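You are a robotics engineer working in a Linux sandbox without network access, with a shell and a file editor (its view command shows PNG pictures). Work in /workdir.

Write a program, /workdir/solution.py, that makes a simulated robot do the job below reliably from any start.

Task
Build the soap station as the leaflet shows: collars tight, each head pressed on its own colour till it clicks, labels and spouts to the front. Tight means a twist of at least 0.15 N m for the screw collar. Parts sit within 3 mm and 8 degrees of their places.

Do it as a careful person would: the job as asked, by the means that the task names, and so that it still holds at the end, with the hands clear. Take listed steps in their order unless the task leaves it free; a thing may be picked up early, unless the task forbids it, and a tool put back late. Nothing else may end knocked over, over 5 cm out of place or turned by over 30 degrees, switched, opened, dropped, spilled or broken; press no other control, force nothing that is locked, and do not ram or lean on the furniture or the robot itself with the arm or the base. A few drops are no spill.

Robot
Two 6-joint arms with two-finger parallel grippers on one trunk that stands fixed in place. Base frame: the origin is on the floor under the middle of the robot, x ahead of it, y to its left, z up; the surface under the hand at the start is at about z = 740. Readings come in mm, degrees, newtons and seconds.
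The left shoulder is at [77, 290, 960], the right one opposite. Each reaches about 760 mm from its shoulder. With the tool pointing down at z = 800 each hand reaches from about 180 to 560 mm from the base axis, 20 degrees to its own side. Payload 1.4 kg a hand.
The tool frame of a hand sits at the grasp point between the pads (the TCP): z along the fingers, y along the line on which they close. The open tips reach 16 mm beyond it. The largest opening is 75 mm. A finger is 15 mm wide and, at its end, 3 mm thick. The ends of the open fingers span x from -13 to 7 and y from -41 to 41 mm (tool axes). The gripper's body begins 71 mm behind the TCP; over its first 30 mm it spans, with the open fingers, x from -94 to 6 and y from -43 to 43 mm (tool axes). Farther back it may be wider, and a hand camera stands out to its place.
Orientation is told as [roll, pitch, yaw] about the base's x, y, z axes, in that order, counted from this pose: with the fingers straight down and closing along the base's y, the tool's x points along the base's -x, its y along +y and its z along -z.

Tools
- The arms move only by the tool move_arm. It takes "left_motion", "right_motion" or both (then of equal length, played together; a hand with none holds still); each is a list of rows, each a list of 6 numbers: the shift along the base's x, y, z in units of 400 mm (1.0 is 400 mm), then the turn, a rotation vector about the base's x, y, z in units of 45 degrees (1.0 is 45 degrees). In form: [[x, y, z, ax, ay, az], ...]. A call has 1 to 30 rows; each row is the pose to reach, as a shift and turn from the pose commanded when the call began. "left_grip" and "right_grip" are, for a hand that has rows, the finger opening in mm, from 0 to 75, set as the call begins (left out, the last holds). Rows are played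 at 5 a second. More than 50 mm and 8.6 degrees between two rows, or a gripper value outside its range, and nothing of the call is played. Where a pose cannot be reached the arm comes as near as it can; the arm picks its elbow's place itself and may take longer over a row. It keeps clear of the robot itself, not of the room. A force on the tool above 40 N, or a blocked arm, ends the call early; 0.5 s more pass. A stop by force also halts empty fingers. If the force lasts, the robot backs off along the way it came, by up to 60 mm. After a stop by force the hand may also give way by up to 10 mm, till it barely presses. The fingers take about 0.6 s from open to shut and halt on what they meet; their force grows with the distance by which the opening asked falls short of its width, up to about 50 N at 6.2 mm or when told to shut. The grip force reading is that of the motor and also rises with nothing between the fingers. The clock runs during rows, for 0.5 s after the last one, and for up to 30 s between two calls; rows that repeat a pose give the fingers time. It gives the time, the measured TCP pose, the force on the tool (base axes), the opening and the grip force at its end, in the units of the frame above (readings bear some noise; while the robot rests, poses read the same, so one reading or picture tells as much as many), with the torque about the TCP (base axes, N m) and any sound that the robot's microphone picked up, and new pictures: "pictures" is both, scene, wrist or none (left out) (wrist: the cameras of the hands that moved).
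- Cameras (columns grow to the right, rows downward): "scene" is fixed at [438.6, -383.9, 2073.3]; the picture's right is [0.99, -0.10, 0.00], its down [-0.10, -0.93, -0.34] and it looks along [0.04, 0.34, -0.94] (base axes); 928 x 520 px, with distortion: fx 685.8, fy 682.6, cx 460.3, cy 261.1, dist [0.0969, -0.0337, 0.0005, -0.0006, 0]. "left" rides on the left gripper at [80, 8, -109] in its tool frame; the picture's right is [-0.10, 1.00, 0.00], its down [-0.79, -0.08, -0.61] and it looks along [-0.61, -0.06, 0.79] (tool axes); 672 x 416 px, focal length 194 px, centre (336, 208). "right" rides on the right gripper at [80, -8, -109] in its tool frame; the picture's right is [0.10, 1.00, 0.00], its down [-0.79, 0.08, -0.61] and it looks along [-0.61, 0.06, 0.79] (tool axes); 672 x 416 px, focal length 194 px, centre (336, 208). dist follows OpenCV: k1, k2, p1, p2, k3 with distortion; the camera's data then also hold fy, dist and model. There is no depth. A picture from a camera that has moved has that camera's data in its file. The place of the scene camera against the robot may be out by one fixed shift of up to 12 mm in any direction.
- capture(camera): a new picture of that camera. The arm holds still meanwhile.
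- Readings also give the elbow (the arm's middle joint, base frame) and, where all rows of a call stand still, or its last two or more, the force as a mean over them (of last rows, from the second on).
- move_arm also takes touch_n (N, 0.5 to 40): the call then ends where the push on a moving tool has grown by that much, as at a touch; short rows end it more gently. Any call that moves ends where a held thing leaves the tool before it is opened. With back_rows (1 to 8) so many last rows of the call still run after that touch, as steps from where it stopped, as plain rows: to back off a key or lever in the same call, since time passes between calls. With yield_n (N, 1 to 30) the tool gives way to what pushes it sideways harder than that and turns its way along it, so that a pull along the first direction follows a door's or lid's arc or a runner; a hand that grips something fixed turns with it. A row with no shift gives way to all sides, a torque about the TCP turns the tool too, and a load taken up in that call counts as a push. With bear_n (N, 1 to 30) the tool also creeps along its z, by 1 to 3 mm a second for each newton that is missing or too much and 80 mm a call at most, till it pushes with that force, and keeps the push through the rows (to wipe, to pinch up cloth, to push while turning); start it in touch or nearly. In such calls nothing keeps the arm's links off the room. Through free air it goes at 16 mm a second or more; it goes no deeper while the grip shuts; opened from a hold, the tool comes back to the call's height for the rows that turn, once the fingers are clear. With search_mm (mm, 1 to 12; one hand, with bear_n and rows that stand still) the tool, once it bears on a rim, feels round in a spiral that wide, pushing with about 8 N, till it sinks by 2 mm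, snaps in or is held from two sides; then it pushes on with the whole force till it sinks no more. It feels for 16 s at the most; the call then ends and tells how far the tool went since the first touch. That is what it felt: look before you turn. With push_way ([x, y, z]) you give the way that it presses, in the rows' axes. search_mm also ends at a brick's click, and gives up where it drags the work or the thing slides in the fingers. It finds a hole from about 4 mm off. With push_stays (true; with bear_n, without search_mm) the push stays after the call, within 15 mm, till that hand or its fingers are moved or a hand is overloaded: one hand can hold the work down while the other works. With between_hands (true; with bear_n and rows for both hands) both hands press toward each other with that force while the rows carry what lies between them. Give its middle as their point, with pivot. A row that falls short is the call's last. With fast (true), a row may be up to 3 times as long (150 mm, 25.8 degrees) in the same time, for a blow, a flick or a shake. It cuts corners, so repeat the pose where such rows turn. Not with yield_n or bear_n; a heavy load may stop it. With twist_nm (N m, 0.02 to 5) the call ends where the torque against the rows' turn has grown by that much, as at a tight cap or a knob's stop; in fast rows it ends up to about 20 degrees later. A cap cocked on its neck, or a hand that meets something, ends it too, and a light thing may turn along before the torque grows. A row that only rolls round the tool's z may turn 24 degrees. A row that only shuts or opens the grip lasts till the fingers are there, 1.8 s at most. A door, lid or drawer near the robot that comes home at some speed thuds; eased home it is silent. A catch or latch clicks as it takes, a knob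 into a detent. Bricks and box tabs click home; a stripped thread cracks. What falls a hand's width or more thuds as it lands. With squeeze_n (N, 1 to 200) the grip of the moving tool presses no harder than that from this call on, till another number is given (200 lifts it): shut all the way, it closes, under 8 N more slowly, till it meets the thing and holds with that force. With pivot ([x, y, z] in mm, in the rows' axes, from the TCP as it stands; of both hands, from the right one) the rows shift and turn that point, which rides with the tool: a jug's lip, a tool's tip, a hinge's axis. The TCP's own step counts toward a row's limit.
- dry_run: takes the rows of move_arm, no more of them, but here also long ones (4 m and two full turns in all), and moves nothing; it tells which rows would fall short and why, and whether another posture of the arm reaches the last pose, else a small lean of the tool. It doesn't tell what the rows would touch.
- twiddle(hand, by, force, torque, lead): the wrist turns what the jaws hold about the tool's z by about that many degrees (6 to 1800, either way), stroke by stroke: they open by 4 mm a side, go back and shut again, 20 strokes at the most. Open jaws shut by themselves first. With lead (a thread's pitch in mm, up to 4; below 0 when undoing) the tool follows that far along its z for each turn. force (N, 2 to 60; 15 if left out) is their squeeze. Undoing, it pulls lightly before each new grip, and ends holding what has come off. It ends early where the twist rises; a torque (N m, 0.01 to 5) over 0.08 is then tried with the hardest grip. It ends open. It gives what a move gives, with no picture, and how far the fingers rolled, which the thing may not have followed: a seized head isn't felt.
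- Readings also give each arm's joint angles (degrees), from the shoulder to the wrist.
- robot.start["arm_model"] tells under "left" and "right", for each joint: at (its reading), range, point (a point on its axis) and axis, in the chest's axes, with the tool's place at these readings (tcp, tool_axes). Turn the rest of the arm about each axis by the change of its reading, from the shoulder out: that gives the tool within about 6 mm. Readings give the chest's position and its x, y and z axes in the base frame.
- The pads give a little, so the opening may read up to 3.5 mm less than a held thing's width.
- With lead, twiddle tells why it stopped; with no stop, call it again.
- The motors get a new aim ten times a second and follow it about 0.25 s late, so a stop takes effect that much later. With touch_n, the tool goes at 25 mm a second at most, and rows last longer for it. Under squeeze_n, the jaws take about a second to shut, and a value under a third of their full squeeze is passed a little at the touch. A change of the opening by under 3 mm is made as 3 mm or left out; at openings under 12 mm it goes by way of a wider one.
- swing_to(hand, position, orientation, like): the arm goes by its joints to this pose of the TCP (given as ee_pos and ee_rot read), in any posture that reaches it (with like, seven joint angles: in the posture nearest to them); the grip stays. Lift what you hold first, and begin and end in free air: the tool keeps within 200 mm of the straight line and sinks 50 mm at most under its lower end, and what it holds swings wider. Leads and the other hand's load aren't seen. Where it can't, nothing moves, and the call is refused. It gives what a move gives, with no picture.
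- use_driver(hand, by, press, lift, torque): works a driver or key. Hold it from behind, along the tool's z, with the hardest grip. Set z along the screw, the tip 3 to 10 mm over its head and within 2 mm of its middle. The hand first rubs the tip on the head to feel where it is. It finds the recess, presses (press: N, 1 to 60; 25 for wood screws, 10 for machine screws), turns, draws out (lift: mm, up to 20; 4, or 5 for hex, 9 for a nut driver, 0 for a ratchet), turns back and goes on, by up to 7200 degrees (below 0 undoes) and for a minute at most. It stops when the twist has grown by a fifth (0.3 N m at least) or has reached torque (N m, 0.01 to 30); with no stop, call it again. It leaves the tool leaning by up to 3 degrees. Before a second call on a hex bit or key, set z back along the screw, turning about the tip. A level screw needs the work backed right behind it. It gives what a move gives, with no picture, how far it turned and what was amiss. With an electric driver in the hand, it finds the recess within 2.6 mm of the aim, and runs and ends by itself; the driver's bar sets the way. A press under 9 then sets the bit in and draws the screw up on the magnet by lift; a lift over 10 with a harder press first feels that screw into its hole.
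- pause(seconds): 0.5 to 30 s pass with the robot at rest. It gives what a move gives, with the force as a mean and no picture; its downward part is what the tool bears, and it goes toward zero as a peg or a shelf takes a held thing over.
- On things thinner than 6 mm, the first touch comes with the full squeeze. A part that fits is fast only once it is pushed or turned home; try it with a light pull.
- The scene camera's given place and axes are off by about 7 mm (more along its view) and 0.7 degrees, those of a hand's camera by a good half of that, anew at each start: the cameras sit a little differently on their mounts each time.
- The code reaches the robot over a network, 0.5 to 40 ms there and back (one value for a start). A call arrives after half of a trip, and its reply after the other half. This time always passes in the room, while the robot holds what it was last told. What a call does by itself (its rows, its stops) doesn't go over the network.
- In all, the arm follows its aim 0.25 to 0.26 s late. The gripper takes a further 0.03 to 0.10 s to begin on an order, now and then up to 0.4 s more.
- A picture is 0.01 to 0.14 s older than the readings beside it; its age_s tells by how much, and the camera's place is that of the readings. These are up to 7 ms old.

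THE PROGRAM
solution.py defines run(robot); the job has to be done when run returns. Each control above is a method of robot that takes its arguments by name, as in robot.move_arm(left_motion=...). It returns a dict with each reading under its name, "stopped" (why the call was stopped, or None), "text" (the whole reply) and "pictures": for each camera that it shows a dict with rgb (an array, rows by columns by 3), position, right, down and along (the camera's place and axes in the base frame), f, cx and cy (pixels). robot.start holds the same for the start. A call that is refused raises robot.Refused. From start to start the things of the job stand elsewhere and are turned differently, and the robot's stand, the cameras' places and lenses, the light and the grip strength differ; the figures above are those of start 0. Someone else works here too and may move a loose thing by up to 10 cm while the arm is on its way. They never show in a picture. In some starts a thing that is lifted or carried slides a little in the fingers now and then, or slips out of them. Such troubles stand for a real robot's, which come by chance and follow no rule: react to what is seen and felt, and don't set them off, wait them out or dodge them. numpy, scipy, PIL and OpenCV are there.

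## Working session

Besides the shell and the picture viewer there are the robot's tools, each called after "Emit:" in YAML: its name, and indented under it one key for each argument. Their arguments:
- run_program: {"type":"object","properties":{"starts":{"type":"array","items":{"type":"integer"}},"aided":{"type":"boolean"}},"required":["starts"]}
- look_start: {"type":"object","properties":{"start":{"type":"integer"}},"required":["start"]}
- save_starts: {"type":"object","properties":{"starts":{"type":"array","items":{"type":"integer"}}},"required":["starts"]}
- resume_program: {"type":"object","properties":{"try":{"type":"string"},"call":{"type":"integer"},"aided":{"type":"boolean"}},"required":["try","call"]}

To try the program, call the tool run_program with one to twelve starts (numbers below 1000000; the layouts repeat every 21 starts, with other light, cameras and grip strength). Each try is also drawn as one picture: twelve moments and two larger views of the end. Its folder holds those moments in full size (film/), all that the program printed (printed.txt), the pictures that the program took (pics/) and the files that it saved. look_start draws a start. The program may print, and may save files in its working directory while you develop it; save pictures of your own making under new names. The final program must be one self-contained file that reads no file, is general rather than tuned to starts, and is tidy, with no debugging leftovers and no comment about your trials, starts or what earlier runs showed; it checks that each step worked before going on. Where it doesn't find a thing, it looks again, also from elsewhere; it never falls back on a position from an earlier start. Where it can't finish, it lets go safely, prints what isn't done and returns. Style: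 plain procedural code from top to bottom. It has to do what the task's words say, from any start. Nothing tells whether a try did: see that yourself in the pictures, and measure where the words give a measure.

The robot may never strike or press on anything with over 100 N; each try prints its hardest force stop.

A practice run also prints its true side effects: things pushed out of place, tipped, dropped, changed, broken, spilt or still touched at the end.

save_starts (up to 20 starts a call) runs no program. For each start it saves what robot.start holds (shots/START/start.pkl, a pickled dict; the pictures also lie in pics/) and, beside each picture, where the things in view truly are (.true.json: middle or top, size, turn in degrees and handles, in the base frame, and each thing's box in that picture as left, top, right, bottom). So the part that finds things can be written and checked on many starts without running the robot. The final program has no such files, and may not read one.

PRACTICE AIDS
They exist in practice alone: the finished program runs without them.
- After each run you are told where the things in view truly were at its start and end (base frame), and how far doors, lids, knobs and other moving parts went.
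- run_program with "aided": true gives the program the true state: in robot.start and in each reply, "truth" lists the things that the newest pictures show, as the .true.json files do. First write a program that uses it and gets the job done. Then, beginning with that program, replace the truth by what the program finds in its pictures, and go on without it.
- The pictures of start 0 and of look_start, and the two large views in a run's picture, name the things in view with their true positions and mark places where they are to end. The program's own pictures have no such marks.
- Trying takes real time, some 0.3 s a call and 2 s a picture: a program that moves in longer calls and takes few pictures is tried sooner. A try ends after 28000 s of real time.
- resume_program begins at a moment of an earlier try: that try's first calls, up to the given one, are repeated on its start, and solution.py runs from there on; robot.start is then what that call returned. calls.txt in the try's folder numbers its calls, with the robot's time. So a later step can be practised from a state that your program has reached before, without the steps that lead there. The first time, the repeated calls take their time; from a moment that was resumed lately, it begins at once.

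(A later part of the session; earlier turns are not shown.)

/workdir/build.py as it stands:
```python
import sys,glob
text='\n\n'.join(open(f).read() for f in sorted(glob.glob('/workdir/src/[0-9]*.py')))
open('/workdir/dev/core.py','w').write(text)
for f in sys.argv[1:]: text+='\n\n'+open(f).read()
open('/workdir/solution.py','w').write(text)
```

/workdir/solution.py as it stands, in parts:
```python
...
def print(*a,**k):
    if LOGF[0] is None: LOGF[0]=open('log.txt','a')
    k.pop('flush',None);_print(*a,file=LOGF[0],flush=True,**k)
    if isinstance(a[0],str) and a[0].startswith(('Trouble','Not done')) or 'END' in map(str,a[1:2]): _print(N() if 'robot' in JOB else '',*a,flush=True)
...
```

```bash
cd /workdir; cat src/50_motion.py src/55_survey.py
```

```text
# ---------------------------------------------------------------- keeping clear

def hand_points(hand, opening):
    return np.vstack([PALM_SKINS[hand]] + [FINGER_SKINS[side] + (0, side * opening / 2, 0) for side in (-1, 1)])


def gap_to(points, pose, bulk):
    """The least distance from points to a bulk at this pose; below zero they are inside."""
    local = moved(inverse(pose), points)
    least = np.inf
    for x, y, length, width, radius, bottom, top in bulk:
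        u, v = np.abs(local[:, 0] - x) - length + radius, np.abs(local[:, 1] - y) - width + radius
        level = np.hypot(np.maximum(u, 0), np.maximum(v, 0)) + np.minimum(np.maximum(u, v), 0) - radius
        height = np.maximum(bottom - local[:, 2], local[:, 2] - top)
        outside = np.hypot(np.maximum(level, 0), np.maximum(height, 0))
        least = min(least, (outside + np.minimum(np.maximum(level, height), 0)).min())
    return least


def clearance(points, without=()):
    """The least distance from points in the room to the things; 40 at the most."""
    low, high, least = points.min(0), points.max(0), 40.0
    for name, thing in THINGS.items():
        if name not in without and thing['hand'] is None and thing['pose'] is not None:
            place = thing['pose'][:3, 3]
            if math.hypot(*np.maximum(np.maximum(low - place, place - high), 0)) < thing['size'] + least:
                least = min(least, gap_to(points, thing['pose'], BULK[thing['kind']]))
    return least


def as_polar(hand, T):
    """A tool pose as azimuth and distance from the shoulder, height, yaw from the azimuth, lean and tilt."""
    x, y = T[:2, 3] - shoulder(hand)[:2, 3]
    azimuth, R = math.degrees(math.atan2(y, x)), T @ DOWN
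    return np.array([azimuth, math.hypot(x, y), T[2, 3], wrapped(heading(R) - azimuth),
                     math.degrees(math.asin(np.clip(R[2, 0], -1, 1))), math.degrees(math.atan2(R[2, 1], R[2, 2]))])


def from_polar(hand, polar):
    azimuth, distance, z, yaw, lean, tilt = polar
    x, y = moved(shoulder(hand) @ turn('z', azimuth), (distance, 0, 0))[:2]
    return aim((x, y, z), azimuth + yaw, lean, tilt)


def polar_line(hand, a, b):
    """Poses from a to b, both polar, about 20 mm or 4 degrees apart."""
    change = b - a
    length = np.linalg.norm([math.radians(change[0]) * max(a[1], b[1]), change[1], change[2]])
    count = max(1, math.ceil(max(length / 20, np.abs([change[0] + change[3], *change[4:]]).sum() / 4)))
    return [from_polar(hand, a + change * (i + 1) / count) for i in range(count)]


def route(hand, start, goal, opening, load=None, level=False):
    """Poses that lead from start to goal within reach and clear of everything, or None.

    The load is points on what the hand holds; with level, it is not tipped on the way.
    Where it can, the way leads high, above anything that may have been put on the table unseen,
    and well inside the arm's range.
    """
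    points = hand_points(hand, opening) if load is None else np.vstack([hand_points(hand, opening), load])

    def room(T):
        """The clearance at a pose, and the height above the table."""
        there = moved(T, points)
        return min(clearance(there), there[:, 2].min() - TABLE), there[:, 2].min() - TABLE

    def passable(T, high):
        """Near either end, less is asked: no more than there is at that end."""
        wanted = np.min([(2 + 6 * high, 18, 130 * high)]
                        + [np.add(there, (0.04 * high * max(0, apart(T, end) - 40) - 1, 0.15 * max(0, apart(T, end) - 20) - 1.5,
                                          max(0, math.dist(T[:2, 3], end[:2, 3]) - 15) - 2)) for end, *there in ends], axis=0)
        return leeway(hand, T) > wanted[0] and np.greater(room(T), wanted[1:]).all()

    def free(p, q, high=False):
        poses = polar_line(hand, p, q)
        return all(passable(T, high) for T in poses[::-4] + poses)

    def over(high):
        """A way up, across and down again."""
        for height, distance in itertools.product(np.arange(min(a[2], b[2]), 1060, 30), (800, 600, 530, 450)):
            way = [a] + [np.r_[end[0], min(end[1], distance), max(end[2], height), end[3:]] for end in (a, b)] + [b]
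            if all(free(way[i], way[i + 1], high) for i in (1, 0, 2)):
                return way
        return None

    def grow(tree, target):
        """Add a branch towards the target to a list of (polar pose, way to it)."""
        node, way = min(tree, key=lambda item: np.linalg.norm((item[0] - target) * weights))
        share = min(1.0, 120 / (np.linalg.norm((target - node) * weights) + 1e-6))
        new = node + (target - node) * share
        if free(node, new):
            tree.append((new, way + [new]))
            return share == 1 or grow(tree, target)
        return False

    def roundabout():
        """A way found by growing trees from both ends until they meet."""
        low = np.r_[min(a[0], b[0]) - 35, 200, 800, -140, np.minimum(a, b)[4:] - (0 if level else 20, 0)]
        top = np.r_[max(a[0], b[0]) + 35, 680, 1090, 140, np.maximum(a, b)[4:] + (0 if level else 25, 0)]
        trees, chance = ([(a, [a])], [(b, [b])]), np.random.default_rng(0)
        for attempt in range(700):
            this, other = trees[attempt % 2], trees[1 - attempt % 2]
            size = len(this)
            target = chance.uniform(low, top)
            if attempt % 3 == 0:
                target = this[0][0] + (target - this[0][0]) * chance.random(6) / 2
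            grow(this, np.minimum(target, (np.inf,) * 4 + (86, np.inf)))
            if len(this) > size and grow(other, this[-1][0]):
                return trees[0][-1][1] + trees[1][-1][1][-2::-1]
        return None

    ends = [(end, leeway(hand, end), *room(end)) for end in (start, goal)]
    a, b, weights = as_polar(hand, start), as_polar(hand, goal), np.array([7, 1, 1, 2, 3.5, 3.5])
    high_way = [a, b] if free(a, b, True) else over(True)
    way = high_way or over(False) or roundabout()
    if way is None:
        return None
    poses, at = [], 0
    while at < len(way) - 1:
        to = next(i for i in range(len(way) - 1, at, -1) if i == at + 1 or free(way[at], way[i], bool(high_way)))
        poses, at = poses + polar_line(hand, way[at], way[to]), to
    return poses


# ---------------------------------------------------------------- moving

PARKING = (30, 260, 1000, 0, 0)
WRIST_STIFFNESS = 240.0   # N mm for each degree


def as_row(start, T):
    return np.r_[(T[:3, 3] - start[:3, 3]) / 400, untwist(T @ inverse(start))[:3] / 45]


def command_for(hand, T):
    """The pose to command so that the tool truly comes to this one."""
    command = shoulder(hand) @ forward(hand, joints_for(hand, T)[0])
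    trim = ARMS[hand]['trim']
    return shift(*command[:3, 3]) @ twist(trim) @ shift(*-command[:3, 3]) @ command


def play(hand, poses, grip=None, rest=0, **options):
    """Move the tool through these poses, then rest for some rows."""
    commands = [command_for(hand, T) for T in poses]
    if grip is not None:
        options[hand + '_grip'], ARMS[hand]['shut'] = float(grip), grip == 0
    return send(hand, commands + (commands[-1:] or [ARMS[hand]['command']]) * rest, **options)


def in_steps(commands):
    """The poses after the first, with more between them where a step is too long for one row."""
    steps = []
    for before, command in zip(commands, commands[1:]):
        row = as_row(before, command)
        count = max(1, math.ceil(max(np.linalg.norm(row[:3]) * 400 / 45, np.linalg.norm(row[3:]) * 45 / 8.2)))
        steps += [shift(*(before[:3, 3] + row[:3] * 400 * share)) @ twist(np.r_[row[3:] * 45 * share, 0, 0, 0])
                  @ shift(*-before[:3, 3]) @ before for share in np.arange(1, count + 1) / count]
    return steps


def dropped(hand):
    """Note that a hand no longer holds its thing, and give the trouble to raise."""
    thing = THINGS[ARMS[hand]['held']]
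    thing.update(hand=None, base=None, seat=None, pose=None, last=tool(hand))
    ARMS[hand].update(held=None, grasp=None)
    return Trouble(f"the {thing['name']} slipped out of the fingers")


def send(hand, commands, may_stop=False, **options):
    """Give the arm rows for these commanded poses. Gives why it stopped, if it may, or None."""
    arm = ARMS[hand]
    while commands:
        commands = in_steps([arm['command']] + commands)
        rows = [as_row(arm['command'], command) for command in commands[:30]]
        rows = list(itertools.takewhile(lambda row: np.linalg.norm(row[3:]) < 3.7, rows))
        try:
            reply = JOB['reply'] = JOB['robot'].move_arm(**{hand + '_motion': [row.tolist() for row in rows]}, **options)
        except JOB['robot'].Refused as refusal:
            raise Trouble(f'a move of the {hand} hand was refused: {refusal}') from None
        arm['command'], commands = commands[len(rows) - 1], commands[len(rows):]
        if reply['stopped'] or 'out of reach' in reply['text']:
            arm['command'], arm['trim'] = read_pose(hand), np.zeros(6)
        if arm['held'] and 'left the tool' in str(reply['stopped']):
            raise dropped(hand)
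        if reply['stopped'] and not may_stop:
            raise Trouble(f"the {hand} hand was stopped: {reply['stopped']}")
        if reply['stopped']:
            return reply['stopped']
    return None


def meets_body(hand, poses):
    """Ask the robot whether its own body is in the way of these poses, which lead on from where the tool is."""
    some = poses[::-math.ceil(len(poses) / 30)][::-1]
    rows = [as_row(ARMS[hand]['command'], command_for(hand, T)).tolist() for T in some]
    try:
        return "robot's body" in JOB['robot'].dry_run(**{hand + '_motion': rows})['text']
    except JOB['robot'].Refused:
        return False


def glide(hand, T, speed=12.0, **options):
    """Move straight to a pose, gently at both ends, at about this many mm a row."""
    arm = ARMS[hand]
    start = true_pose(hand, backward(hand, inverse(shoulder(hand)) @ arm['command'])[0], arm['errors'])
    start = shift(*start[:3, 3]) @ inverse(twist(arm['trim'])) @ shift(*-start[:3, 3]) @ start
    change = untwist(inverse(start) @ T)
    bend = np.abs(joints_for(hand, T)[0] - joints_for(hand, start)[0]).max()
    count = 3 + int(max(np.linalg.norm(change[3:]), 3 * np.linalg.norm(change[:3]), 2.5 * bend) / speed)
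    return play(hand, [start @ twist(change * (1 - math.cos(math.pi * (i + 1) / count)) / 2) for i in range(count)], **options)


def shortfall(hand, T):
    """The turn and shift, in the room's axes, that the tool lacks to this pose."""
    row = as_row(tool(hand), T)
    return np.r_[row[3:] * 45, row[:3] * 400]


def nudge(hand, T, **options):
    """A short, gentle move."""
    before = ARMS[hand]['command']
    change = untwist(inverse(before) @ command_for(hand, T))
    return send(hand, [before @ twist(change * share) for share in (0.15, 0.5, 0.85, 1)], **options)


def steer(hand, T):
    """Make up for what the soft joints fall short of this pose, in the moves to come."""
    limit = np.repeat((3.0, 12.0), 3)
    ARMS[hand]['trim'] = np.clip(ARMS[hand]['trim'] + shortfall(hand, T) * (0.3, 0.3, 0.3, 0.5, 0.5, 0.3), -limit, limit)


def braced(hand, T, push):
    """The pose to aim at so that the soft wrist gives way to this one when the tool pushes down."""
    q = joints_for(hand, T)[0]
    levers = np.array([(forward(hand, q + step) - forward(hand, q))[2, 3] for step in np.eye(6)[3:]]) / math.radians(1)
    return true_pose(hand, q - np.r_[0, 0, 0, push * levers / WRIST_STIFFNESS], ARMS[hand]['errors'])


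def descend(hand, T, start=12):
    """Come down to this pose in short, even steps, steering on the way, so that friction keeps its direction."""
    glide(hand, raised(T, start + 3), 8)
    nudge(hand, raised(T, start))
    for height in range(start, 0, -3):
        steer(hand, raised(T, height))
        nudge(hand, raised(T, height - 3))


def load_points(hand):
    """Points on what the hand holds, in the tool's axes."""
    arm = ARMS[hand]
    return moved(inverse(arm['grasp']), THINGS[arm['held']]['skin']) if arm['held'] else None


def post(hand, azimuth, distance, z, yaw, lean):
    """A pose given for the left hand, or its mirror image for the right one."""
    return from_polar(hand, (azimuth * SIDE[hand], distance, z, yaw * SIDE[hand], lean, 0))


def paced(hand, poses):
    """Cut a line of close poses into legs, with a pose for each row: no joint turns fast, and each leg's ends are gentle."""
    joints = np.array([joints_for(hand, T)[0] for T in poses])
    due = np.r_[0, np.cumsum(np.maximum(np.abs(np.diff(joints, axis=0)).max(1) / 8, 0.5))]
    legs = math.ceil(due[-1] / 18)
    rows = np.arange(int(due[-1] / legs) + 4)
    gone = np.cumsum(np.minimum(1, np.minimum((rows + 1) / 2, (len(rows) - rows) / 5)))
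    along = interp1d(due / due[-1], joints, axis=0)
    return [[true_pose(hand, q, ARMS[hand]['errors']) for q in along((leg + gone / gone[-1]) / legs)] for leg in range(legs)]


def travel(hand, goal, grip=None, alone=True):
    """Go to a pose round whatever is in the way, with the other hand parked."""
    if alone:
        park('left' if hand == 'right' else 'right')
    arm = ARMS[hand]
    opening = max(JOB['reply'][hand + '_opening'], grip or 0)
    level = bool(arm['held']) and THINGS[arm['held']]['kind'] in ('bottle', 'bar')
    poses = route(hand, tool(hand), goal, opening, load_points(hand), level)
    if poses is None:
        raise Trouble(f'the {hand} hand has no free way')
    arm['trim'] = np.zeros(6)
    stopped = any(play(hand, leg, grip, may_stop=True) for leg in paced(hand, [tool(hand)] + poses))
    if apart(tool(hand), goal) > (15 if stopped else 30):
        raise Trouble(f'the {hand} hand does not get to its place')


def park(hand):
    if apart(tool(hand), post(hand, *PARKING)) > 40:
        travel(hand, post(hand, *PARKING), alone=False)


def look(hand):
    """A view from a hand's camera, once the arm has stopped swinging."""
    for _ in range(5):
        before, JOB['reply'] = read_pose(hand), JOB['robot'].pause(seconds=0.5)
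        if apart(before, read_pose(hand)) < 1.2:
            break
    return make_view(hand, JOB['robot'].capture(camera=hand)['pictures'][hand])


def in_sight(hand, T, point):
    """Whether a point is within the camera's picture with the tool at this pose."""
    view = make_view(hand, JOB['robot'].start['pictures'][hand])
    return in_picture(view, moved(inverse(T @ ARMS[hand]['mount']), point))


def begin(robot):
    JOB.update(robot=robot, reply=robot.start)
    THINGS.clear()
    add_thing('stand', 'stand', np.eye(4))
    for hand in SIDE:
        picture = robot.start['pictures'][hand]
        eye = shift(*picture['position'])
        eye[:3, :3] = Rotation.from_matrix(np.array([picture['right'], picture['down'], picture['along']]).T).as_matrix()
        ARMS[hand] = dict(mount=inverse(read_pose(hand)) @ eye, command=read_pose(hand), trim=np.zeros(6),
                          held=None, grasp=None, shut=False)
        set_errors(hand, np.zeros(18))
# ---------------------------------------------------------------- looking round

# Where each hand takes its first pictures: azimuth, distance, height, yaw and lean.
SURVEY = ((-35, 300, 970, 0, 10), (-25, 380, 980, 0, 40), (-30, 380, 950, 40, 0), (-35, 410, 950, -50, 8),
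          (0, 330, 960, -70, 15), (25, 380, 970, -90, 10), (10, 360, 990, 0, 35), (-10, 380, 970, 95, 10), PARKING)


def views_from(places):
    """A view from each of these (hand, tool pose) that there is a way to."""
    for hand, T in places:
        try:
            travel(hand, T, 75)
        except Trouble:
            continue
        yield look(hand)


def survey_views():
    return list(views_from((hand, post(hand, *place)) for hand in SIDE for place in SURVEY))


def vantages(point, hands):
    """(hand, tool pose, camera's place) for the views that can be had of a point."""
    options = []
    for hand, yaw, lean, aside in itertools.product(hands, range(0, 360, 20), (0, -20, 20, 40, 55), (0, -150, 150)):
        T = aim(point, yaw, lean) @ shift(-20, aside, -170 + abs(aside) / 2)
        T = raised(T, max(0, TABLE + 165 - T[2, 3]))
        if leeway(hand, T) > 8 and clearance(moved(T, hand_points(hand, 75))) > 25:
            options.append((hand, T, (T @ ARMS[hand]['mount'])[:3, 3]))
    return options


def views_of(point, hands=tuple(SIDE), count=5, side=None):
    """New views of a point, each from as far as can be from those before; with a side, only from that direction."""
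    options, eyes = vantages(point, hands), []
    if side is not None:
        options = [item for item in options if (item[2] - point) @ side > 0.45 * math.dist(item[2], point) + 20]
    for _ in range(min(count, len(options))):
        hand, T, eye = options.pop(int(np.argmax([
            min((math.dist(eye, other) for other in eyes), default=0) - apart(T, tool(hand)) / 4 for hand, T, eye in options])))
        eyes.append(eye)
        yield from views_from([(hand, T)])


def good_fits(views, guesses, **options):
    """(view, fit of the holder) for those of one hand's views in which the holder fits well."""
    fits = [(view, fit_thing(view, THINGS['holder'], on_table(guess, 3, 1), guess, **options))
            for view, guess in zip(views, guesses)]
    usual = np.percentile([result['share'] for _, result in fits], 80)
    return [(view, result) for view, result in fits if result['share'] > max(0.3, 0.72 * usual) and result['length'] > 40]


def gauge(views):
    """Find the holder, and by it the errors of both arms. Tells whether that worked."""
    def own(hand):
        return [view for view in views if view['hand'] == hand]

    def sightings(hand):
        return good_fits(own(hand), itertools.repeat(holder['pose']), slide=9, sway=(1, 4))

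    holder = add_thing('holder', 'holder')
    seen = {hand: [(candidates(holder, [view], shift(), 1, reach=450) or [(0, shift())])[0] for view in own(hand)]
            for hand in SIDE}
    best, first = max(seen['left'] + seen['right'], key=lambda item: item[0])[1], []
    for hand in SIDE:
        guesses = [turned_like(pose, best) if apart(pose, best) < 70 else best for _, pose in seen[hand]]
        first.append(good_fits(own(hand), guesses, slide=18, sway=(3, 10)))
    if min(map(len, first)) < 2:
        return False
    holder['pose'] = best
    calibrate_arms(first[0] + first[1])
    find_leaflet(views)
    for hand in SIDE:
        views.extend(views_of(raised(holder['pose'], 40)[:3, 3], [hand], 8 - len(sightings(hand))))
    calibrate_arms(sightings('left') + sightings('right'))
    set_pose(holder, holder['pose'])
    return True


def find_leaflet(views):
    """The leaflet is only something to keep clear of."""
    THINGS.pop('leaflet', None)
    leaflet = add_thing('leaflet', 'leaflet')
    for score, pose in candidates(leaflet, views, shift(), 1):
        if score > 0.45:
            set_pose(leaflet, pose)
    if leaflet['pose'] is None:
        del THINGS['leaflet']


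def make_sure_of_front(thing, views):
    """Tell the front from these views and, while it is in doubt, from views of the two likeliest sides."""
    find_front(thing, views)
    sides = [-(thing['pose'] @ turn('z', k * SYMMETRY[thing['kind']]))[:3, 1] for k in np.argsort(-thing['votes'])[:2]]
    middle = moved(thing['pose'], (0, 0, 45))
    more = itertools.chain(*(views_of(middle, count=2, side=side) for side in sides))
    while front_in_doubt(thing) and (view := next(more, None)):
        find_front(thing, [view])
    if thing['kind'] == 'holder' and front_in_doubt(thing):
        raise Stuck("the front of the holder can't be told")


def search(thing):
    """Look for a thing round where it last was, then all over the table."""
    views = survey_views()
    if thing['last'] is not None:
        views += views_of((*thing['last'][:2, 3], TABLE + 20), count=3)
        find(thing, views, 9, centre=thing['last'][:2, 3], reach=250)
    if thing['pose'] is None:
        find(thing, views, 9)
    if thing['pose'] is None:
        for place in ((750, 300), (750, -100), (500, -500), (250, -200), (250, 200), (500, 550)):
            views += views_of((*place, TABLE), count=2)
        if not find(thing, views, 9):
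            raise Stuck(f"the {thing['name']} is nowhere to be seen")
    if thing['kind'] in ('holder', 'bottle'):
        make_sure_of_front(thing, views)


def survey():
    """Find everything that the job needs."""
    views = survey_views()
    for hand in SIDE:
        calibrate_mount(hand, [view for view in views if view['hand'] == hand])
    if not gauge(views):
        for place in ((350, 200), (350, -200), (550, 0)):
            for hand in SIDE:
                views += views_of((*place, TABLE), [hand], 2)
        if not gauge(views):
            raise Stuck('the holder is nowhere to be seen')
    find_leaflet(views)
    block = add_thing('block', 'block')
    for number in (1, 2, 3):
        set_seat(add_thing(f'insert {number}', 'insert'), block, shift(60 * (number - 2), 0, 100.5))
    loose = ([block, add_thing('bar', 'bar')]
             + [add_thing(f'{colour} {kind}', kind, None, colour) for kind in ('bottle', 'head') for colour in COLOURS]
             + [add_thing(f'collar {number}', 'collar') for number in (1, 2, 3)])
    for thing in loose:
        find(thing, views)
    for thing in [THINGS['holder']] + loose:
        if thing['pose'] is None:
            search(thing)
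        elif thing['kind'] in ('holder', 'bottle'):
            make_sure_of_front(thing, views)
    JOB['places'] = [thing['pose'][:2, 3] for thing in loose] + [
        (THINGS['holder']['pose'][:2, 3] + JOB['robot'].start[hand + '_ee_pos'][:2]) / 2 for hand in SIDE]
```

```bash
cd /workdir; cat src/60_plan.py
```

```text
# ---------------------------------------------------------------- choosing a grip

LEANS = (0, 10, -10, 20, -20, 30, -30, 40, -40, 50, 60, 70, 78, 85)
LIFT = dict(bottle=70, bar=45, insert=108, collar=35, head=35)      # straight up from where it is taken
HOVER = dict(bottle=36, bar=42, insert=104, collar=60, head=40)     # where it is lined up, above its seat
ENTRY = dict(bottle=27, bar=31, insert=32, collar=32, head=13)      # just short of the narrow part of the way
SHORT = dict(bottle=0, bar=12, insert=0, collar=10, head=0)         # where it is let go


def lifted(T, by):
    """A pose raised straight up or, close to the robot's stand, up and away from it."""
    return shift(0.8 * by * (T[0, 3] < 215), 0, by) @ T


def grip_at(point, yaw, lean, width, cost=0.0, floor=None, skew=0, tilt=0, depth=8.0):
    """A way to take a thing: the tool's pose on it before the fingers shut, and once they hold it.

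    The fingertips reach past the point by the depth; with a floor, they come down to that height.
    Fingers that shut askew turn the thing square to them.
    """
    T = shift(*point) @ turn('x', tilt) @ aim((0, 0, 0), yaw, lean) @ shift(z=depth - 16)
    if floor is not None:
        T = raised(T, floor - moved(T, [(-7, 0, 17), (7.5, 0, 17)])[:, 2].min())
    return dict(pose=shift(*point) @ turn('z', skew) @ inverse(shift(*point)) @ T, held=T, width=width, skew=skew, tilt=tilt,
                opening=min(75.0, width + 16 + abs(skew) * 0.6),
                cost=cost + 0.1 * abs(lean) + 0.8 * abs(skew) + 0.8 * abs(tilt))


def grips(kind):
    """The ways to take a thing that stands upright, in its own axes."""
    around, origin = range(0, 360, 15), (0, 0, 0)
    if kind == 'bottle':
        return ([grip_at((0, 0, 68), yaw, lean, 48) for yaw in range(0, 360, 90) for lean in LEANS]
                + [grip_at(origin, yaw, lean, 24, 5, 93.5) for yaw in around for lean in LEANS])
    if kind == 'bar':
        return [grip_at((x, 0, 0), yaw, lean, 42, abs(x) / 3 + 10 * (floor > 0), floor, skew, tilt)
                for x in (0, -25, 25) for yaw in (0, 180) for skew in (0, -10, 10, -18, 18, -26, 26)
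                for lean in (0, 15, -15, 30, -30, 38, 45, 50) for floor, tilt in ((-5, 0), (3, 0), (0.5, -16), (0.5, 16))]
    if kind == 'insert':
        return ([grip_at(origin, yaw, lean, 13, 0, 4.5) for yaw in range(0, 360, 10) for lean in LEANS]
                + [grip_at(origin, yaw, 85, 13, 20, 4.5, depth=3.5) for yaw in range(0, 360, 10)])
    if kind == 'collar':
        return [grip_at(origin, yaw, lean, 33, 0, 4.5) for yaw in around for lean in LEANS[:11]]
    return [grip_at(origin, yaw, lean, 27, abs(wrapped(yaw - 90, 180)) / 15, 4.5) for yaw in around
            for lean in LEANS[:11] if abs(wrapped(yaw - 90, 180)) <= 45]


def reach_cost(hand, T, lift):
    least = min(leeway(hand, T), leeway(hand, lifted(T, lift)))
    return 0.02 * max(0, 22 - least) ** 2 if least > 0.5 else math.inf


def room_cost(hand, thing, pose, grasp, lift, opening):
    """How cramped the hand is on a thing at this pose, and on the way up."""
    points, *higher = (moved(lifted(pose @ grasp, up), hand_points(hand, opening)) for up in (0, lift / 2, lift))
    palm = points[:len(PALM_SKINS[hand])]
    least = min(palm[:, 2].min() - TABLE - 5, gap_to(palm, pose, BULK[thing['kind']]),
                *(clearance(some, [thing['name']]) for some in (points, *higher)))
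    if least < 2.5 or points[:, 2].min() < TABLE + 2.5 or gap_to(points, pose, BULK[thing['kind']]) < 1.5:
        return math.inf
    return 0.15 * max(0, 12 - least) ** 2


def grip_cost(hand, thing, pose, grip, use):
    """How awkward a grip is to 'take', to 'leave' or to 'fit' a thing at this pose; infinite if it can't be used."""
    kind = thing['kind']
    low, high = (SHORT[kind], HOVER[kind]) if use == 'fit' else (0, LIFT[kind])
    grasp, opening = (grip['pose'], grip['opening']) if use == 'take' else (grip['held'], grip['width'] + 10)
    cost = reach_cost(hand, raised(pose @ grasp, low), high - low)
    if cost < math.inf:
        cost += room_cost(hand, thing, raised(pose, low), grasp, high - low, opening)
    if cost < math.inf and use == 'take' and grip['skew']:
        turned = moved(pose @ grasp @ inverse(grip['held']), thing['skin'])
        cost += math.inf if clearance(turned, [thing['name'], 'rest']) < 8 else 0
    if kind == 'bar' and use == 'fit':   # it lies askew in a tilted hand, and hides the holder from one that leans far
        cost += 3 * abs(grip['tilt']) + 1.5 * max(0, slant(grasp @ DOWN) - 28)
    return cost


def goals_like(thing, goal):
    """The poses in which a thing is as good as at this goal."""
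    period = dict(bar=180, insert=10, collar=15).get(thing['kind'], 360)
    return [goal @ turn('z', yaw) for yaw in range(0, 360, period)]


def usable(thing, poses, use, among=None):
    """(cost, hand, number of the grip, pose) for the grips that work on a thing at any of these poses, best first.

    An earlier result may name the grips to choose among. A grip that is like one tried before counts as worse.
    """
    found, costs = [], {}
    choices = list(itertools.product(SIDE, range(len(GRIPS[thing['kind']]))))
    if among:
        choices = list(dict.fromkeys(item[1:3] for item in among))[:100]
    for (hand, number), pose in itertools.product(choices, poses):
        grip = GRIPS[thing['kind']][number]
        T = pose @ grip['pose' if use == 'take' else 'held']
        key = hand, grip['width'], (np.round(T, 3) + 0.0).tobytes()
        if key not in costs:
            costs[key] = grip_cost(hand, thing, pose, grip, use) + 4 * sum(
                hand == other and np.linalg.norm(untwist(inverse(T) @ tried)[:3]) < 25 for other, tried in thing['tried'])
        if costs[key] < math.inf:
            found.append((costs[key] + grip['cost'] / 2, hand, number, pose))
    return sorted(found, key=lambda item: item[0])


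def carries(thing, takes, puts):
    """The plans that join a way of taking a thing to a way of putting it, best first."""
    ends = {}
    for cost, hand, number, goal in puts:
        ends.setdefault((hand, number), []).append((cost, goal))
    plans = [dict(cost=cost + more + np.linalg.norm(untwist(inverse(start) @ goal)[:3]) / 400, hand=hand, number=number,
                  grip=GRIPS[thing['kind']][number], start=start, goal=goal)
             for cost, hand, number, start in takes for more, goal in ends.get((hand, number), ())]
    return sorted(plans, key=lambda plan: plan['cost'])


def can_approach(hand, thing, T, opening):
    """Whether there is a way to a tool pose on a thing. Near the robot's own body, the robot is asked."""
    way = route(hand, tool(hand), lifted(T, LIFT[thing['kind']]), opening)
    near = gap_to(moved(T, hand_points(hand, opening)), np.eye(4), BULK['stand']) < 60
    return way is not None and not (near and meets_body(hand, way + [T]))


def has_way(thing, plan):
    hand, kind, grip = plan['hand'], thing['kind'], plan['grip']
    T = plan['start'] @ grip['pose']
    if not can_approach(hand, thing, T, grip['opening']):
        return False
    thing['hand'] = hand
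    way = route(hand, lifted(T, LIFT[kind]), raised(plan['goal'] @ grip['held'], HOVER[kind]),
                grip['width'], moved(inverse(grip['held']), thing['skin']), kind in ('bottle', 'bar'))
    thing['hand'] = None
    return way is not None


def first_with_way(thing, plans):
    """The first of these plans that can be carried out, trying each tool pose once and only so many."""
    failed = []
    for plan in plans:
        T = plan['start'] @ plan['grip']['pose']
        if len(failed) < 12 and not any(np.allclose(T, other, atol=0.01) for other in failed):
            if has_way(thing, plan):
                return plan
            failed.append(T)
    return None


def free_spots(thing):
    """For each of a few places where a thing can be set down, the poses that it may have there.

    They lie among the other things, and so on the table. The bar is laid on the bottles' necks, between its holes.
    """
    if thing['kind'] == 'bar':
        return [[THINGS['holder']['pose'] @ shift(x, 0, FLOOR + NECK_TOP) @ turn('z', yaw)
                 for x in (-PITCH / 2, PITCH / 2) for yaw in (0, 180)]]
    known = np.array([other['last'][:2, 3] for other in THINGS.values() if other['kind'] not in ('stand', 'leaflet')])
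    sides = ConvexHull(np.vstack([known, JOB['places']])).equations
    spots = []
    for x, y in itertools.product(range(260, 640, 20), range(-440, 441, 20)):
        if (sides @ (x, y, 1)).max() < 10:
            room = min(gap_to(np.array([(x, y, TABLE + z) for z in (5, 110)]), other['pose'], BULK[other['kind']])
                       for other in THINGS.values() if other is not thing and other['pose'] is not None)
            spots.append((min(room, 110) - abs(math.hypot(x - 60, abs(y) - 300) - 380) / 8, x, y))
    chosen = []
    for _, x, y in sorted(spots, reverse=True):
        if all(math.dist((x, y), other) > 90 for other in chosen):
            chosen.append((x, y))
    return [[pose for pose in (shift(x, y, TABLE) @ turn('z', yaw) @ RESTS[thing['kind']][0] for yaw in range(0, 360, 30))
             if clearance(moved(pose, thing['skin']), [thing['name']]) > 15] for x, y in chosen[:6]]


def plan_relay(thing, takes, puts):
    """The best plan for setting a thing down such that it can then be carried to its goal, or None."""
    best = None
    for poses in free_spots(thing):
        onward = {id(plan['start']): plan['cost'] for plan in carries(thing, usable(thing, poses, 'take', puts), puts)[::-1]}
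        plans = [dict(plan, cost=plan['cost'] + onward[id(plan['goal'])], relay=True)
                 for plan in carries(thing, takes, usable(thing, poses, 'leave', takes)) if id(plan['goal']) in onward]
        plan = first_with_way(thing, sorted(plans, key=lambda plan: plan['cost']))
        if plan and (best is None or plan['cost'] < best['cost']):
            best = plan
        if best and best['cost'] < takes[0][0] + puts[0][0] + 6:
            break
    return best


def plan_carry(thing, goal):
    """How to bring a thing to its goal: straight there or, where that is awkward, first to a better place."""
    takes, puts = usable(thing, [thing['pose']], 'take'), usable(thing, goals_like(thing, goal), 'fit')
    if not takes or not puts:
        return None
    plan = first_with_way(thing, carries(thing, takes, puts))
    needed = plan is None or front_in_doubt(thing)
    if needed or (plan['cost'] > takes[0][0] + puts[0][0] + 15 and thing['kind'] != 'insert'):
        relay = plan_relay(thing, takes, puts)
        if relay and (needed or relay['cost'] + 8 < plan['cost']):
            return relay
    return plan


GRIPS = {kind: grips(kind) for kind in LIFT}
```

```bash
cd /workdir; cat src/70_job.py
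```

```text
# ---------------------------------------------------------------- taking and putting

SQUEEZE = dict(bottle=25, bar=50, insert=30, collar=35, head=50)
SEATS = dict(bottle=FLOOR, bar=BAR_SEAT, insert=FLOOR + NECK_TOP, collar=118.0, head=152.0)
LOWEST = dict(bottle=-1, bar=7, insert=-1, collar=8, head=0)           # how far a part is lowered, above its seat
FAR_ENOUGH = dict(bottle=8, bar=14, insert=12, collar=22, head=5)      # held back above this, it has not gone in
LOOSE = dict(collar=6.0, head=2.0)                                     # how high it rests until it is fastened


def lost(thing):
    """Forget where a thing is, with all that sits on it, and give the trouble to raise."""
    set_pose(THINGS[thing['base'] or thing['name']], None)
    return Trouble(f"the {thing['name']} is no longer where it was")


def take_stock(view, point):
    """Make sure that the loose things near a point have not been moved."""
    for thing in THINGS.values():
        if (thing['kind'] in ('block', *LIFT) and thing['base'] is None and thing['hand'] is None
                and math.dist(thing['pose'][:2, 3], point[:2]) < thing['size'] + 130):
            result = fit_things(view, group(thing), thing['pose'], on_table(thing['pose'], 4, 4), slide=9, sway=(0.3, 1.5))
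            if result['length'] > 40 and result['share'] < 0.25 and looks_bare(view, thing):
                raise lost(thing)


def check_label(view, thing):
    """Make sure that a view agrees with where a bottle's label is taken to be."""
    votes = front_votes(thing, view)
    if votes[0] < votes.max() - 0.5:
        thing.update(base=None, seat=None, votes=0)
        make_sure_of_front(thing, [view])
        raise Trouble(f"the label of the {thing['name']} is on another side")


def see_loose(view, thing, pose, doubt, slide=0):
    """Correct the pose of a thing that is to be taken. Gives the pose and the doubt that is left.

    Close up, without a slide, it may show too poorly for that and yet be there.
    """
    base = THINGS[thing['base'] or thing['name']]
    members = [(other, inverse(thing['seat']) @ seat) for other, seat in group(base)] if thing['base'] else group(base)
    result = fit_things(view, members, pose, doubt, slide=slide)
    if result['share'] < 0.25 and result['length'] > 40:
        result = fit_things(view, members, pose, doubt, slide=21, sway=(0.7, 4))
    if result['share'] > 0.25 and apart(result['pose'], thing['pose']) < 20:
        return result['pose'], result['doubt']
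    if slide or looks_bare(view, thing):
        raise lost(thing)
    return pose, doubt


def see_held(view, slack=1):
    """Correct the grasp by a picture: the thing may have sunk or swung between the fingers, a big one also shifted.

    Gives how far it has sunk.
    """
    arm, thing = ARMS[view['hand']], THINGS[view['held']]
    pose = camera(view) @ inverse(arm['grasp'] @ arm['mount'])
    pads = arm['grasp'] @ shift(z=8)
    swing = (6, 4, 8) if thing['kind'] == 'bar' else (0.5, 3, 0.5)
    doubt = (spread((*swing, 0.8, 0.4, 0.8), pads) + spread((0, 0, 3, 0, 0, 4), shift(*pads[:3, 3]))
             + spread((0, 0, 0, slack, 0, slack), pads) * (thing['size'] > 110))
    result = fit_thing(view, thing, doubt, pose, sway=(0, 0), slide=9)
    if result['share'] < 0.42 and result['length'] > 40 and thing['size'] > 60:
        others = [fit_thing(view, thing, doubt, raised(pose @ pads @ turn('y', swung) @ inverse(pads), -sunk), sway=(0, 0), slide=9)
                  for sunk, swung in itertools.product((0, 10, 20, 30), (0, -10, 10, -22, 22))]
        best = max(others, key=lambda other: other['share'] * (other['length'] > 30))
        result = best if best['share'] > max(0.36, result['share'] + 0.1) else result
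    if result['share'] < 0.3:
        return 0
    view['grasp'] = arm['grasp'] = inverse(arm['mount'] @ result['in_camera'])
    return ((pose - result['pose']) @ pads)[2, 3]


def holds(hand):
    return JOB['reply'][hand + '_opening'] > 6


def shut(hand, thing, grip, squeeze):
    play(hand, [], grip=0, rest=6, squeeze_n=squeeze)
    if not (holds(hand) and grip['width'] * 0.7 - 3 < JOB['reply'][hand + '_opening'] < grip['width'] + 6):
        play(hand, [], grip=grip['opening'], rest=3)
        raise Trouble(f"the fingers missed the {thing['name']}")


def let_go(hand, rise):
    """Open the fingers and go up."""
    T = tool(hand)
    play(hand, [], grip=min(75, JOB['reply'][hand + '_opening'] + 12), rest=4)
    ARMS[hand].update(held=None, grasp=None)
    glide(hand, lifted(T, rise))


def take(hand, thing, grip):
    arm, lift = ARMS[hand], LIFT[thing['kind']]
    thing['tried'].append((hand, thing['pose'] @ grip['pose']))
    travel(hand, lifted(thing['pose'] @ grip['pose'], min(lift, 70)), grip['opening'])
    view = look(hand)
    take_stock(view, thing['pose'][:3, 3])
    eye = inverse(thing['pose']) @ camera(view)
    pose, doubt = see_loose(view, thing, thing['pose'], on_table(thing['pose'], 4, 3) + spread((0.3, 0.3, 0.3, 1, 1, 1), eye)
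                            + spread((0, 0, 0, 0, 0, 2), inverse(upright(thing['pose'], 0)) @ thing['pose']), slide=12)
    if thing['kind'] == 'bottle':
        check_label(view, thing)
    if thing['kind'] == 'bar' and len(thing['tried']) < 3 and ends_amiss(view, pose) > 13:
        raise lost(thing)
    for attempt in range(3):
        descend(hand, pose @ grip['pose'], 9)
        pose, doubt = see_loose(look(hand), thing, pose, doubt)
        miss = (inverse(pose @ grip['pose']) @ tool(hand))[:3, 3]
        if np.abs(miss).max() < 2.5:
            break
    if np.abs(miss).max() > 6:
        raise Trouble(f"the fingers do not get to the {thing['name']}")
    shut(hand, thing, grip, SQUEEZE[thing['kind']])
    miss = inverse(pose @ grip['pose']) @ tool(hand)
    arm.update(held=thing['name'], grasp=grip['held'] @ miss @ shift(y=-miss[1, 3]))
    thing.update(hand=hand, pose=pose @ grip['pose'] @ inverse(grip['held']))
    glide(hand, lifted(tool(hand), lift))
    if not holds(hand):
        raise dropped(hand)
    if see_held(look(hand), 4 if grip['skew'] else 1) > 12:
        raise Trouble(f"the {thing['name']} has slid down in the fingers")


def lower(hand, T, start, end):
    """Go down towards a pose, from one height above it to another, until something holds the tool back."""
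    descend(hand, raised(T, start))
    for height in np.linspace(start, end, math.ceil((start - end) / 4) + 1)[1:]:
        nudge(hand, raised(T, height))
        lag = -shortfall(hand, raised(T, height))[5]
        if lag > 4.5:
            nudge(hand, raised(T, height + lag - 1))
            return


def set_down(hand, pose):
    """Put the held thing down on its way, or back where it came from."""
    thing = THINGS[ARMS[hand]['held']]
    travel(hand, lifted(pose @ ARMS[hand]['grasp'], LIFT[thing['kind']]))
    see_held(look(hand))
    lower(hand, pose @ ARMS[hand]['grasp'], 10, -6)
    if apart(pose, thing['pose']) > 1:
        thing.update(base=None, seat=None)
    thing.update(hand=None, pose=pose, last=pose)
    let_go(hand, LIFT[thing['kind']])


def see_station(view, station=None, doubt=None):
    """Where the holder lies for this hand in this posture, and the doubt about it. An earlier result may be given."""
    holder = THINGS['holder']
    if station is not None:
        result = fit_things(view, group(holder), station, doubt, sway=(0.2, 1.2))
        if result['share'] > 0.2 or not any(looks_bare(view, thing) for thing, _ in group(holder) if thing['kind'] == 'bottle'):
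            return result['pose'], result['doubt']
    for sway, slide in (((0.5, 2.5), 6), ((1.5, 6), 21)):
        result = fit_things(view, group(holder), holder['pose'], spread(np.full(6, 0.01)), sway=sway, slide=slide)
        if result['share'] > 0.25 or result['length'] < 25:
            return result['pose'], result['doubt']
    raise lost(holder)


def see_place(view, station, seat):
    """Where a part is to go: the bottle and what is already on it have some play."""
    stack = [(thing, inverse(seat) @ place) for thing, place in group(THINGS['holder'])[1:]
             if thing['kind'] != 'bar' and apart(raised(place, seat[2, 3] - place[2, 3]), seat) < 10]
    if not stack:
        return station @ seat
    return fit_things(view, stack[1:] or stack, station @ seat, spread((0.2, 0.2, 0.5, 0.6, 0.6, 0.1)), sway=(0, 0))['pose']


def viewpoints(hand, goal):
    """From where a seat is looked at, as shifts of the held part from its goal; the last is straight above it.

    The bar hides the holder unless it is held aside, and a hand that leans far has to draw back to see it.
    """
    arm = ARMS[hand]
    kind, T = THINGS[arm['held']]['kind'], goal @ arm['grasp']
    if kind == 'bar':
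        return [shift(*goal[:3, 1] * aside) @ shift(z=height) for aside, height in ((-40, 42), (40, 42), (0, 35))
                if not aside or leeway(hand, shift(*goal[:3, 1] * aside) @ raised(T, height)) > 2]
    if kind != 'insert':
        return [shift(z=HOVER[kind])]
    points, first = np.vstack([hand_points(hand, 13), load_points(hand)]), shift(z=HOVER[kind])
    for back in range(30, 151, 30):
        farther = shift(*-T[:2, 2] * back, HOVER[kind] + 5)
        if in_sight(hand, first @ T, moved(goal, (0, 0, -12))) or leeway(hand, farther @ T) < 3:
            break
        first = farther if clearance(moved(farther @ T, points)) > 8 else first
    return [first, shift(z=45)]


def line_up(hand, seat):
    """Bring the held part over its seat by what the camera shows. Gives the pose that it is to have."""
    arm = ARMS[hand]
    kind = THINGS[arm['held']]['kind']
    station, doubt, goal = None, None, THINGS['holder']['pose'] @ seat
    for offset in viewpoints(hand, goal):
        if station is None:
            travel(hand, offset @ goal @ arm['grasp'])
        else:
            glide(hand, raised(goal @ arm['grasp'], HOVER[kind]))
            glide(hand, offset @ goal @ arm['grasp'])
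        view = look(hand)
        see_held(view)
        station, doubt = see_station(view, station, doubt)
        goal = station @ seat if kind == 'bar' else see_place(view, station, seat)
    glide(hand, offset @ goal @ arm['grasp'])
    return goal


def put(hand, seat):
    """Lower the held part into or onto its place and let it go. If it is held back, try a little to each side."""
    arm, holder = ARMS[hand], THINGS['holder']
    thing = THINGS[arm['held']]
    kind = thing['kind']
    for ahead, aside in ((0, 0), (2, 0), (-2, 0), (0, 0), (0, 2), (0, -2)):
        goal = line_up(hand, seat)
        goal = shift(*moved(turn('z', heading(goal @ arm['grasp'] @ DOWN)), (ahead, aside, 0))) @ goal
        lower(hand, goal @ arm['grasp'], ENTRY[kind], LOWEST[kind])
        see_held(look(hand))
        if (inverse(goal) @ tool(hand) @ inverse(arm['grasp']))[2, 3] < FAR_ENOUGH[kind]:
            thing.update(hand=None, seen=False, fast=kind not in LOOSE, clicked=False, turned=0, tried=[])
            set_seat(thing, holder, raised(seat, LOOSE.get(kind, 0)))
            let_go(hand, 70 if kind == 'bottle' else 50)
            return
        glide(hand, raised(goal @ arm['grasp'], HOVER[kind]))
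    raise Trouble(f"the {thing['name']} does not go in")


def see_seated(view, thing, seat):
    """Where a seat is for this hand, and the turn and shift by which the part on it is off; None if that doesn't show."""
    goal = see_station(view)[0] @ seat
    tip = 1 if thing['kind'] in LOOSE else 2
    result = fit_thing(view, thing, spread((tip, tip, 5, 1, 1, 6)), goal @ inverse(seat) @ thing['seat'], sway=(0, 0), slide=12)
    return goal, untwist(inverse(goal) @ result['pose']) if result['share'] > 0.33 else None


def check(thing, seat):
    """Make sure that a part sits in its place, as far down as it should by now; if not, note where it is."""
    holder, hand, last = THINGS['holder'], min(SIDE, key=lambda hand: apart(tool(hand), thing['pose'])), None
    for view in itertools.chain([look(hand)], views_of(thing['pose'][:3, 3], count=3)):
        error = see_seated(view, thing, seat)[1]
        if error is None:
            continue
        last, room = error, 3 if thing['fast'] else 3 + 3 * LOOSE[thing['kind']]
        if (np.abs(error[:2]).max() < 6 and np.hypot(*error[3:5]) < 3 and -4 < error[5] < room
                and (abs(error[2]) < 5 or not thing['fast'] or thing['kind'] in ('insert', 'collar'))):
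            if thing['kind'] == 'bottle':
                check_label(view, thing)
            thing['seen'] = True
            return
    if thing['clicked'] or thing['turned']:
        thing.update(seen=True, fast=False)
    else:
        thing.update(base=None, seat=None)
        set_pose(thing, None if last is None else holder['pose'] @ seat @ twist(last))
    raise Trouble(f"the {thing['name']} does not sit right")


# ---------------------------------------------------------------- fastening

def collar_grip(pose, yaw, lean):
    return shift(*pose[:3, 3]) @ grip_at((0, 0, 0), yaw, lean, 33, 0, 4.5)['pose']


def plan_strokes(thing):
    """The hand, the lean and the first and last yaw for the longest clockwise strokes on a collar."""
    best = None
    for hand, lean in itertools.product(SIDE, (0, 10, 20, 30, 40)):
        yaws = as_polar(hand, thing['pose'])[0] + np.arange(100, -101, -5)
        points = hand_points(hand, 45)
        poses = [collar_grip(raised(thing['pose'], -LOOSE['collar']), yaw, lean) for yaw in yaws]
        fine = [min(leeway(hand, T), leeway(hand, raised(T, 50))) > 6 and clearance(moved(T, points), [thing['name']]) > 3.5
                for T in poses]
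        runs, count = ndimage.label(fine)
        for part in (yaws[runs == number + 1] for number in range(count)):
            merit = np.ptp(part) - 1.5 * lean - apart(tool(hand), thing['pose']) / 15
            if np.ptp(part) >= 30 and (best is None or merit > best[0]):
                best = merit, hand, lean, part[0], part[-1]
    if best is None:
        raise Stuck(f"the {thing['name']} can't be turned")
    return best[1:]


def tighten(thing, seat):
    """Screw a collar down, stroke by stroke, until the twist has risen well above what is asked."""
    def twist_now():
        return JOB['reply'][hand + '_torque'][2]

    hand, lean, first, last = plan_strokes(thing)
    travel(hand, raised(collar_grip(thing['pose'], first, lean), 42), 45)
    goal, error = see_seated(look(hand), thing, seat)
    pose = goal @ shift(*np.clip(thing['seat'][:3, 3] - seat[:3, 3] if error is None else error[3:], (-2, -2, 0), (2, 2, 8)))
    descend(hand, collar_grip(pose, first, lean), 9)
    levels = []
    while thing['turned'] < 1800:
        shut(hand, thing, dict(width=33, opening=45), 50)
        yaw, careful = first, 0
        while yaw > last:
            step = min(4 if careful else 40, yaw - last)
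            pose[2, 3] = max(goal[2, 3], pose[2, 3] - step * 3 / 360)
            poses = [raised(collar_grip(pose, yaw - step * share, lean), -3) for share in np.linspace(0, 1, int(step / 8) + 2)[1:]]
            stopped = play(hand, poses, may_stop=True, **({} if careful else dict(twist_nm=0.22)))
            reached = yaw + wrapped(as_polar(hand, tool(hand))[[0, 3]].sum() - yaw) if stopped else yaw - step
            thing['turned'], yaw = thing['turned'] + max(yaw - reached, 1), reached
            level = np.median(levels) if levels else 0.0
            if careful and twist_now() > level + 0.33:
                nudge(hand, collar_grip(pose, yaw + 6, lean))
                let_go(hand, 50)
                thing.update(seen=False, fast=True)
                set_seat(thing, THINGS['holder'], seat)
                return
            if stopped or twist_now() > level + 0.2:
                careful = 6
            elif not careful:
                levels.append(twist_now())
            careful = max(0, careful - 1)
        play(hand, [], grip=45, rest=4)
        play(hand, [collar_grip(pose, yaw, lean) for yaw in np.linspace(last, first, int((first - last) / 8) + 2)])
    thing.update(base=None, seat=None)
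    raise Trouble(f"the {thing['name']} does not get tight")


def push_down(hand, T):
    """Push down from a pose, ever harder, until there is a click. Tells whether there was one."""
    idle, push = JOB['reply'][hand + '_contact_force'][2], 0
    for depth in range(3, 70, 3):
        stopped = nudge(hand, braced(hand, raised(T, -depth), push), may_stop=True)
        if 'snap' in str(JOB['reply'].get('heard')):
            return True
        if stopped or np.linalg.norm(shortfall(hand, T)[3:5]) > 14:
            break
        push = JOB['reply'][hand + '_contact_force'][2] - idle
        push = push + 2 if push > 4 else 0
    return False


def press(thing, seat):
    """Take hold of a head on its stem, turn its spout to the front and push until it clicks."""
    options = usable(thing, [thing['pose']], 'take')
    if not options:
        raise Stuck(f"the {thing['name']} can't be pressed")
    _, hand, number, _ = options[0]
    grip = GRIPS['head'][number]
    thing['tried'].append((hand, thing['pose'] @ grip['pose']))
    travel(hand, raised(thing['pose'] @ grip['pose'], LIFT['head']), grip['opening'])
    goal, error = see_seated(look(hand), thing, seat)
    if error is None:
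        thing['seen'] = False
        raise Trouble(f"the {thing['name']} does not show on its stem")
    goal = goal @ shift(*error[3:])
    descend(hand, goal @ turn('z', error[2]) @ grip['pose'], 9)
    shut(hand, thing, grip, SQUEEZE['head'])
    T = goal @ grip['pose']
    nudge(hand, T)
    thing['clicked'] = thing['clicked'] or push_down(hand, T)
    glide(hand, raised(T, -3), 6)
    let_go(hand, 50)
    if not thing['clicked']:
        raise Trouble(f"the {thing['name']} does not click")
    thing.update(seen=False, fast=True)
    set_seat(thing, THINGS['holder'], seat)


# ---------------------------------------------------------------- the job

def empty_hands():
    """Put back what a hand still holds, and open fingers that are shut on something that stays."""
    for hand, arm in ARMS.items():
        if arm['held'] and not holds(hand):
            raise dropped(hand)
        if arm['held']:
            set_down(hand, THINGS[arm['held']]['pose'])
        elif arm['shut']:
            let_go(hand, 50)


def back_off():
    """Take empty hands straight up from between the things."""
    for hand, arm in ARMS.items():
        T = tool(hand)
        rises = [rise for rise in (60, 40, 20) if leeway(hand, lifted(T, rise)) > 0 and T[2, 3] + rise < TABLE + 230]
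        if rises and not arm['held'] and not arm['shut']:
            glide(hand, lifted(T, rises[0]), may_stop=True)


def recover():
    empty_hands()
    for thing in list(THINGS.values()):
        if thing['pose'] is None and thing['base'] is None:
            search(thing)


def bring(kind, colour, seat):
    """Carry the handiest fitting part to a seat on the holder, or first to a better place on the table."""
    holder = THINGS['holder']
    plans = [(plan_carry(thing, holder['pose'] @ seat), thing) for thing in THINGS.values()
             if thing['kind'] == kind and thing['base'] != 'holder' and thing['colour'] in (None, colour)]
    if not any(plan for plan, _ in plans):
        raise Trouble(f'no {kind} for the {colour} pocket can be brought')
    plan, thing = min((item for item in plans if item[0]), key=lambda item: item[0]['cost'] + 8 * ('relay' in item[0]))
    take(plan['hand'], thing, plan['grip'])
    if 'relay' not in plan:
        put(plan['hand'], inverse(holder['pose']) @ plan['goal'])
        return
    set_down(plan['hand'], plan['goal'])
    if front_in_doubt(thing):
        make_sure_of_front(thing, [look(plan['hand'])])


def fit_part(kind, colour, x):
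    """Bring, check and fasten one part, and deal with what goes wrong on the way. Tells whether it is done."""
    seat, troubles = shift(x, 0, SEATS[kind]), 0
    for step in range(14):
        try:
            recover()
            thing = next((thing for thing, place in group(THINGS['holder'])
                          if thing['kind'] == kind and abs(place[0, 3] - x) < 1), None)
            if thing is None:
                bring(kind, colour, seat)
            elif not thing['seen']:
                check(thing, upright(thing['seat'], SEATS[kind]))
            elif not thing['fast']:
                (tighten if kind == 'collar' else press)(thing, upright(thing['seat'], SEATS[kind]))
            else:
                return True
        except Trouble as trouble:
            print(f'Trouble: {trouble}')
            back_off()
            troubles += 1
            if troubles == 4:
                break
    return False


def assemble():
    """Do the leaflet's steps in their order. Within a step the farthest pocket comes first; one that fails, again at the end."""
    pockets = sorted(zip(COLOURS, (-PITCH, 0, PITCH)),
                     key=lambda pocket: -np.linalg.norm(moved(THINGS['holder']['pose'], (pocket[1], 0, 0))))
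    for kind in SEATS:
        left = [('middle', 0)] if kind == 'bar' else pockets
        for attempt in range(2):
            left = [pocket for pocket in left if not fit_part(kind, *pocket)]
        if left:
            raise Stuck(f'the {kind} for the {left[0][0]} pocket could not be fitted')


def run(robot):
    begin(robot)
    try:
        survey()
        assemble()
    except (Trouble, Stuck) as reason:
        print(f'Not done: {reason}, and the steps after it are left')
    for step in (empty_hands, lambda: park('left'), lambda: park('right')):
        try:
            step()
        except Trouble as trouble:
            print(f'Not done: {trouble}')
```

```bash
cd /workdir; cp -r src tmp/src_v6; python build.py; python -m pyflakes solution.py 2>&1 | head; python -c "import solution; print('ok')"; wc solution.py
```

```text
python3.13: No module named pyflakes
ok
 1999 12473 96828 solution.py
```

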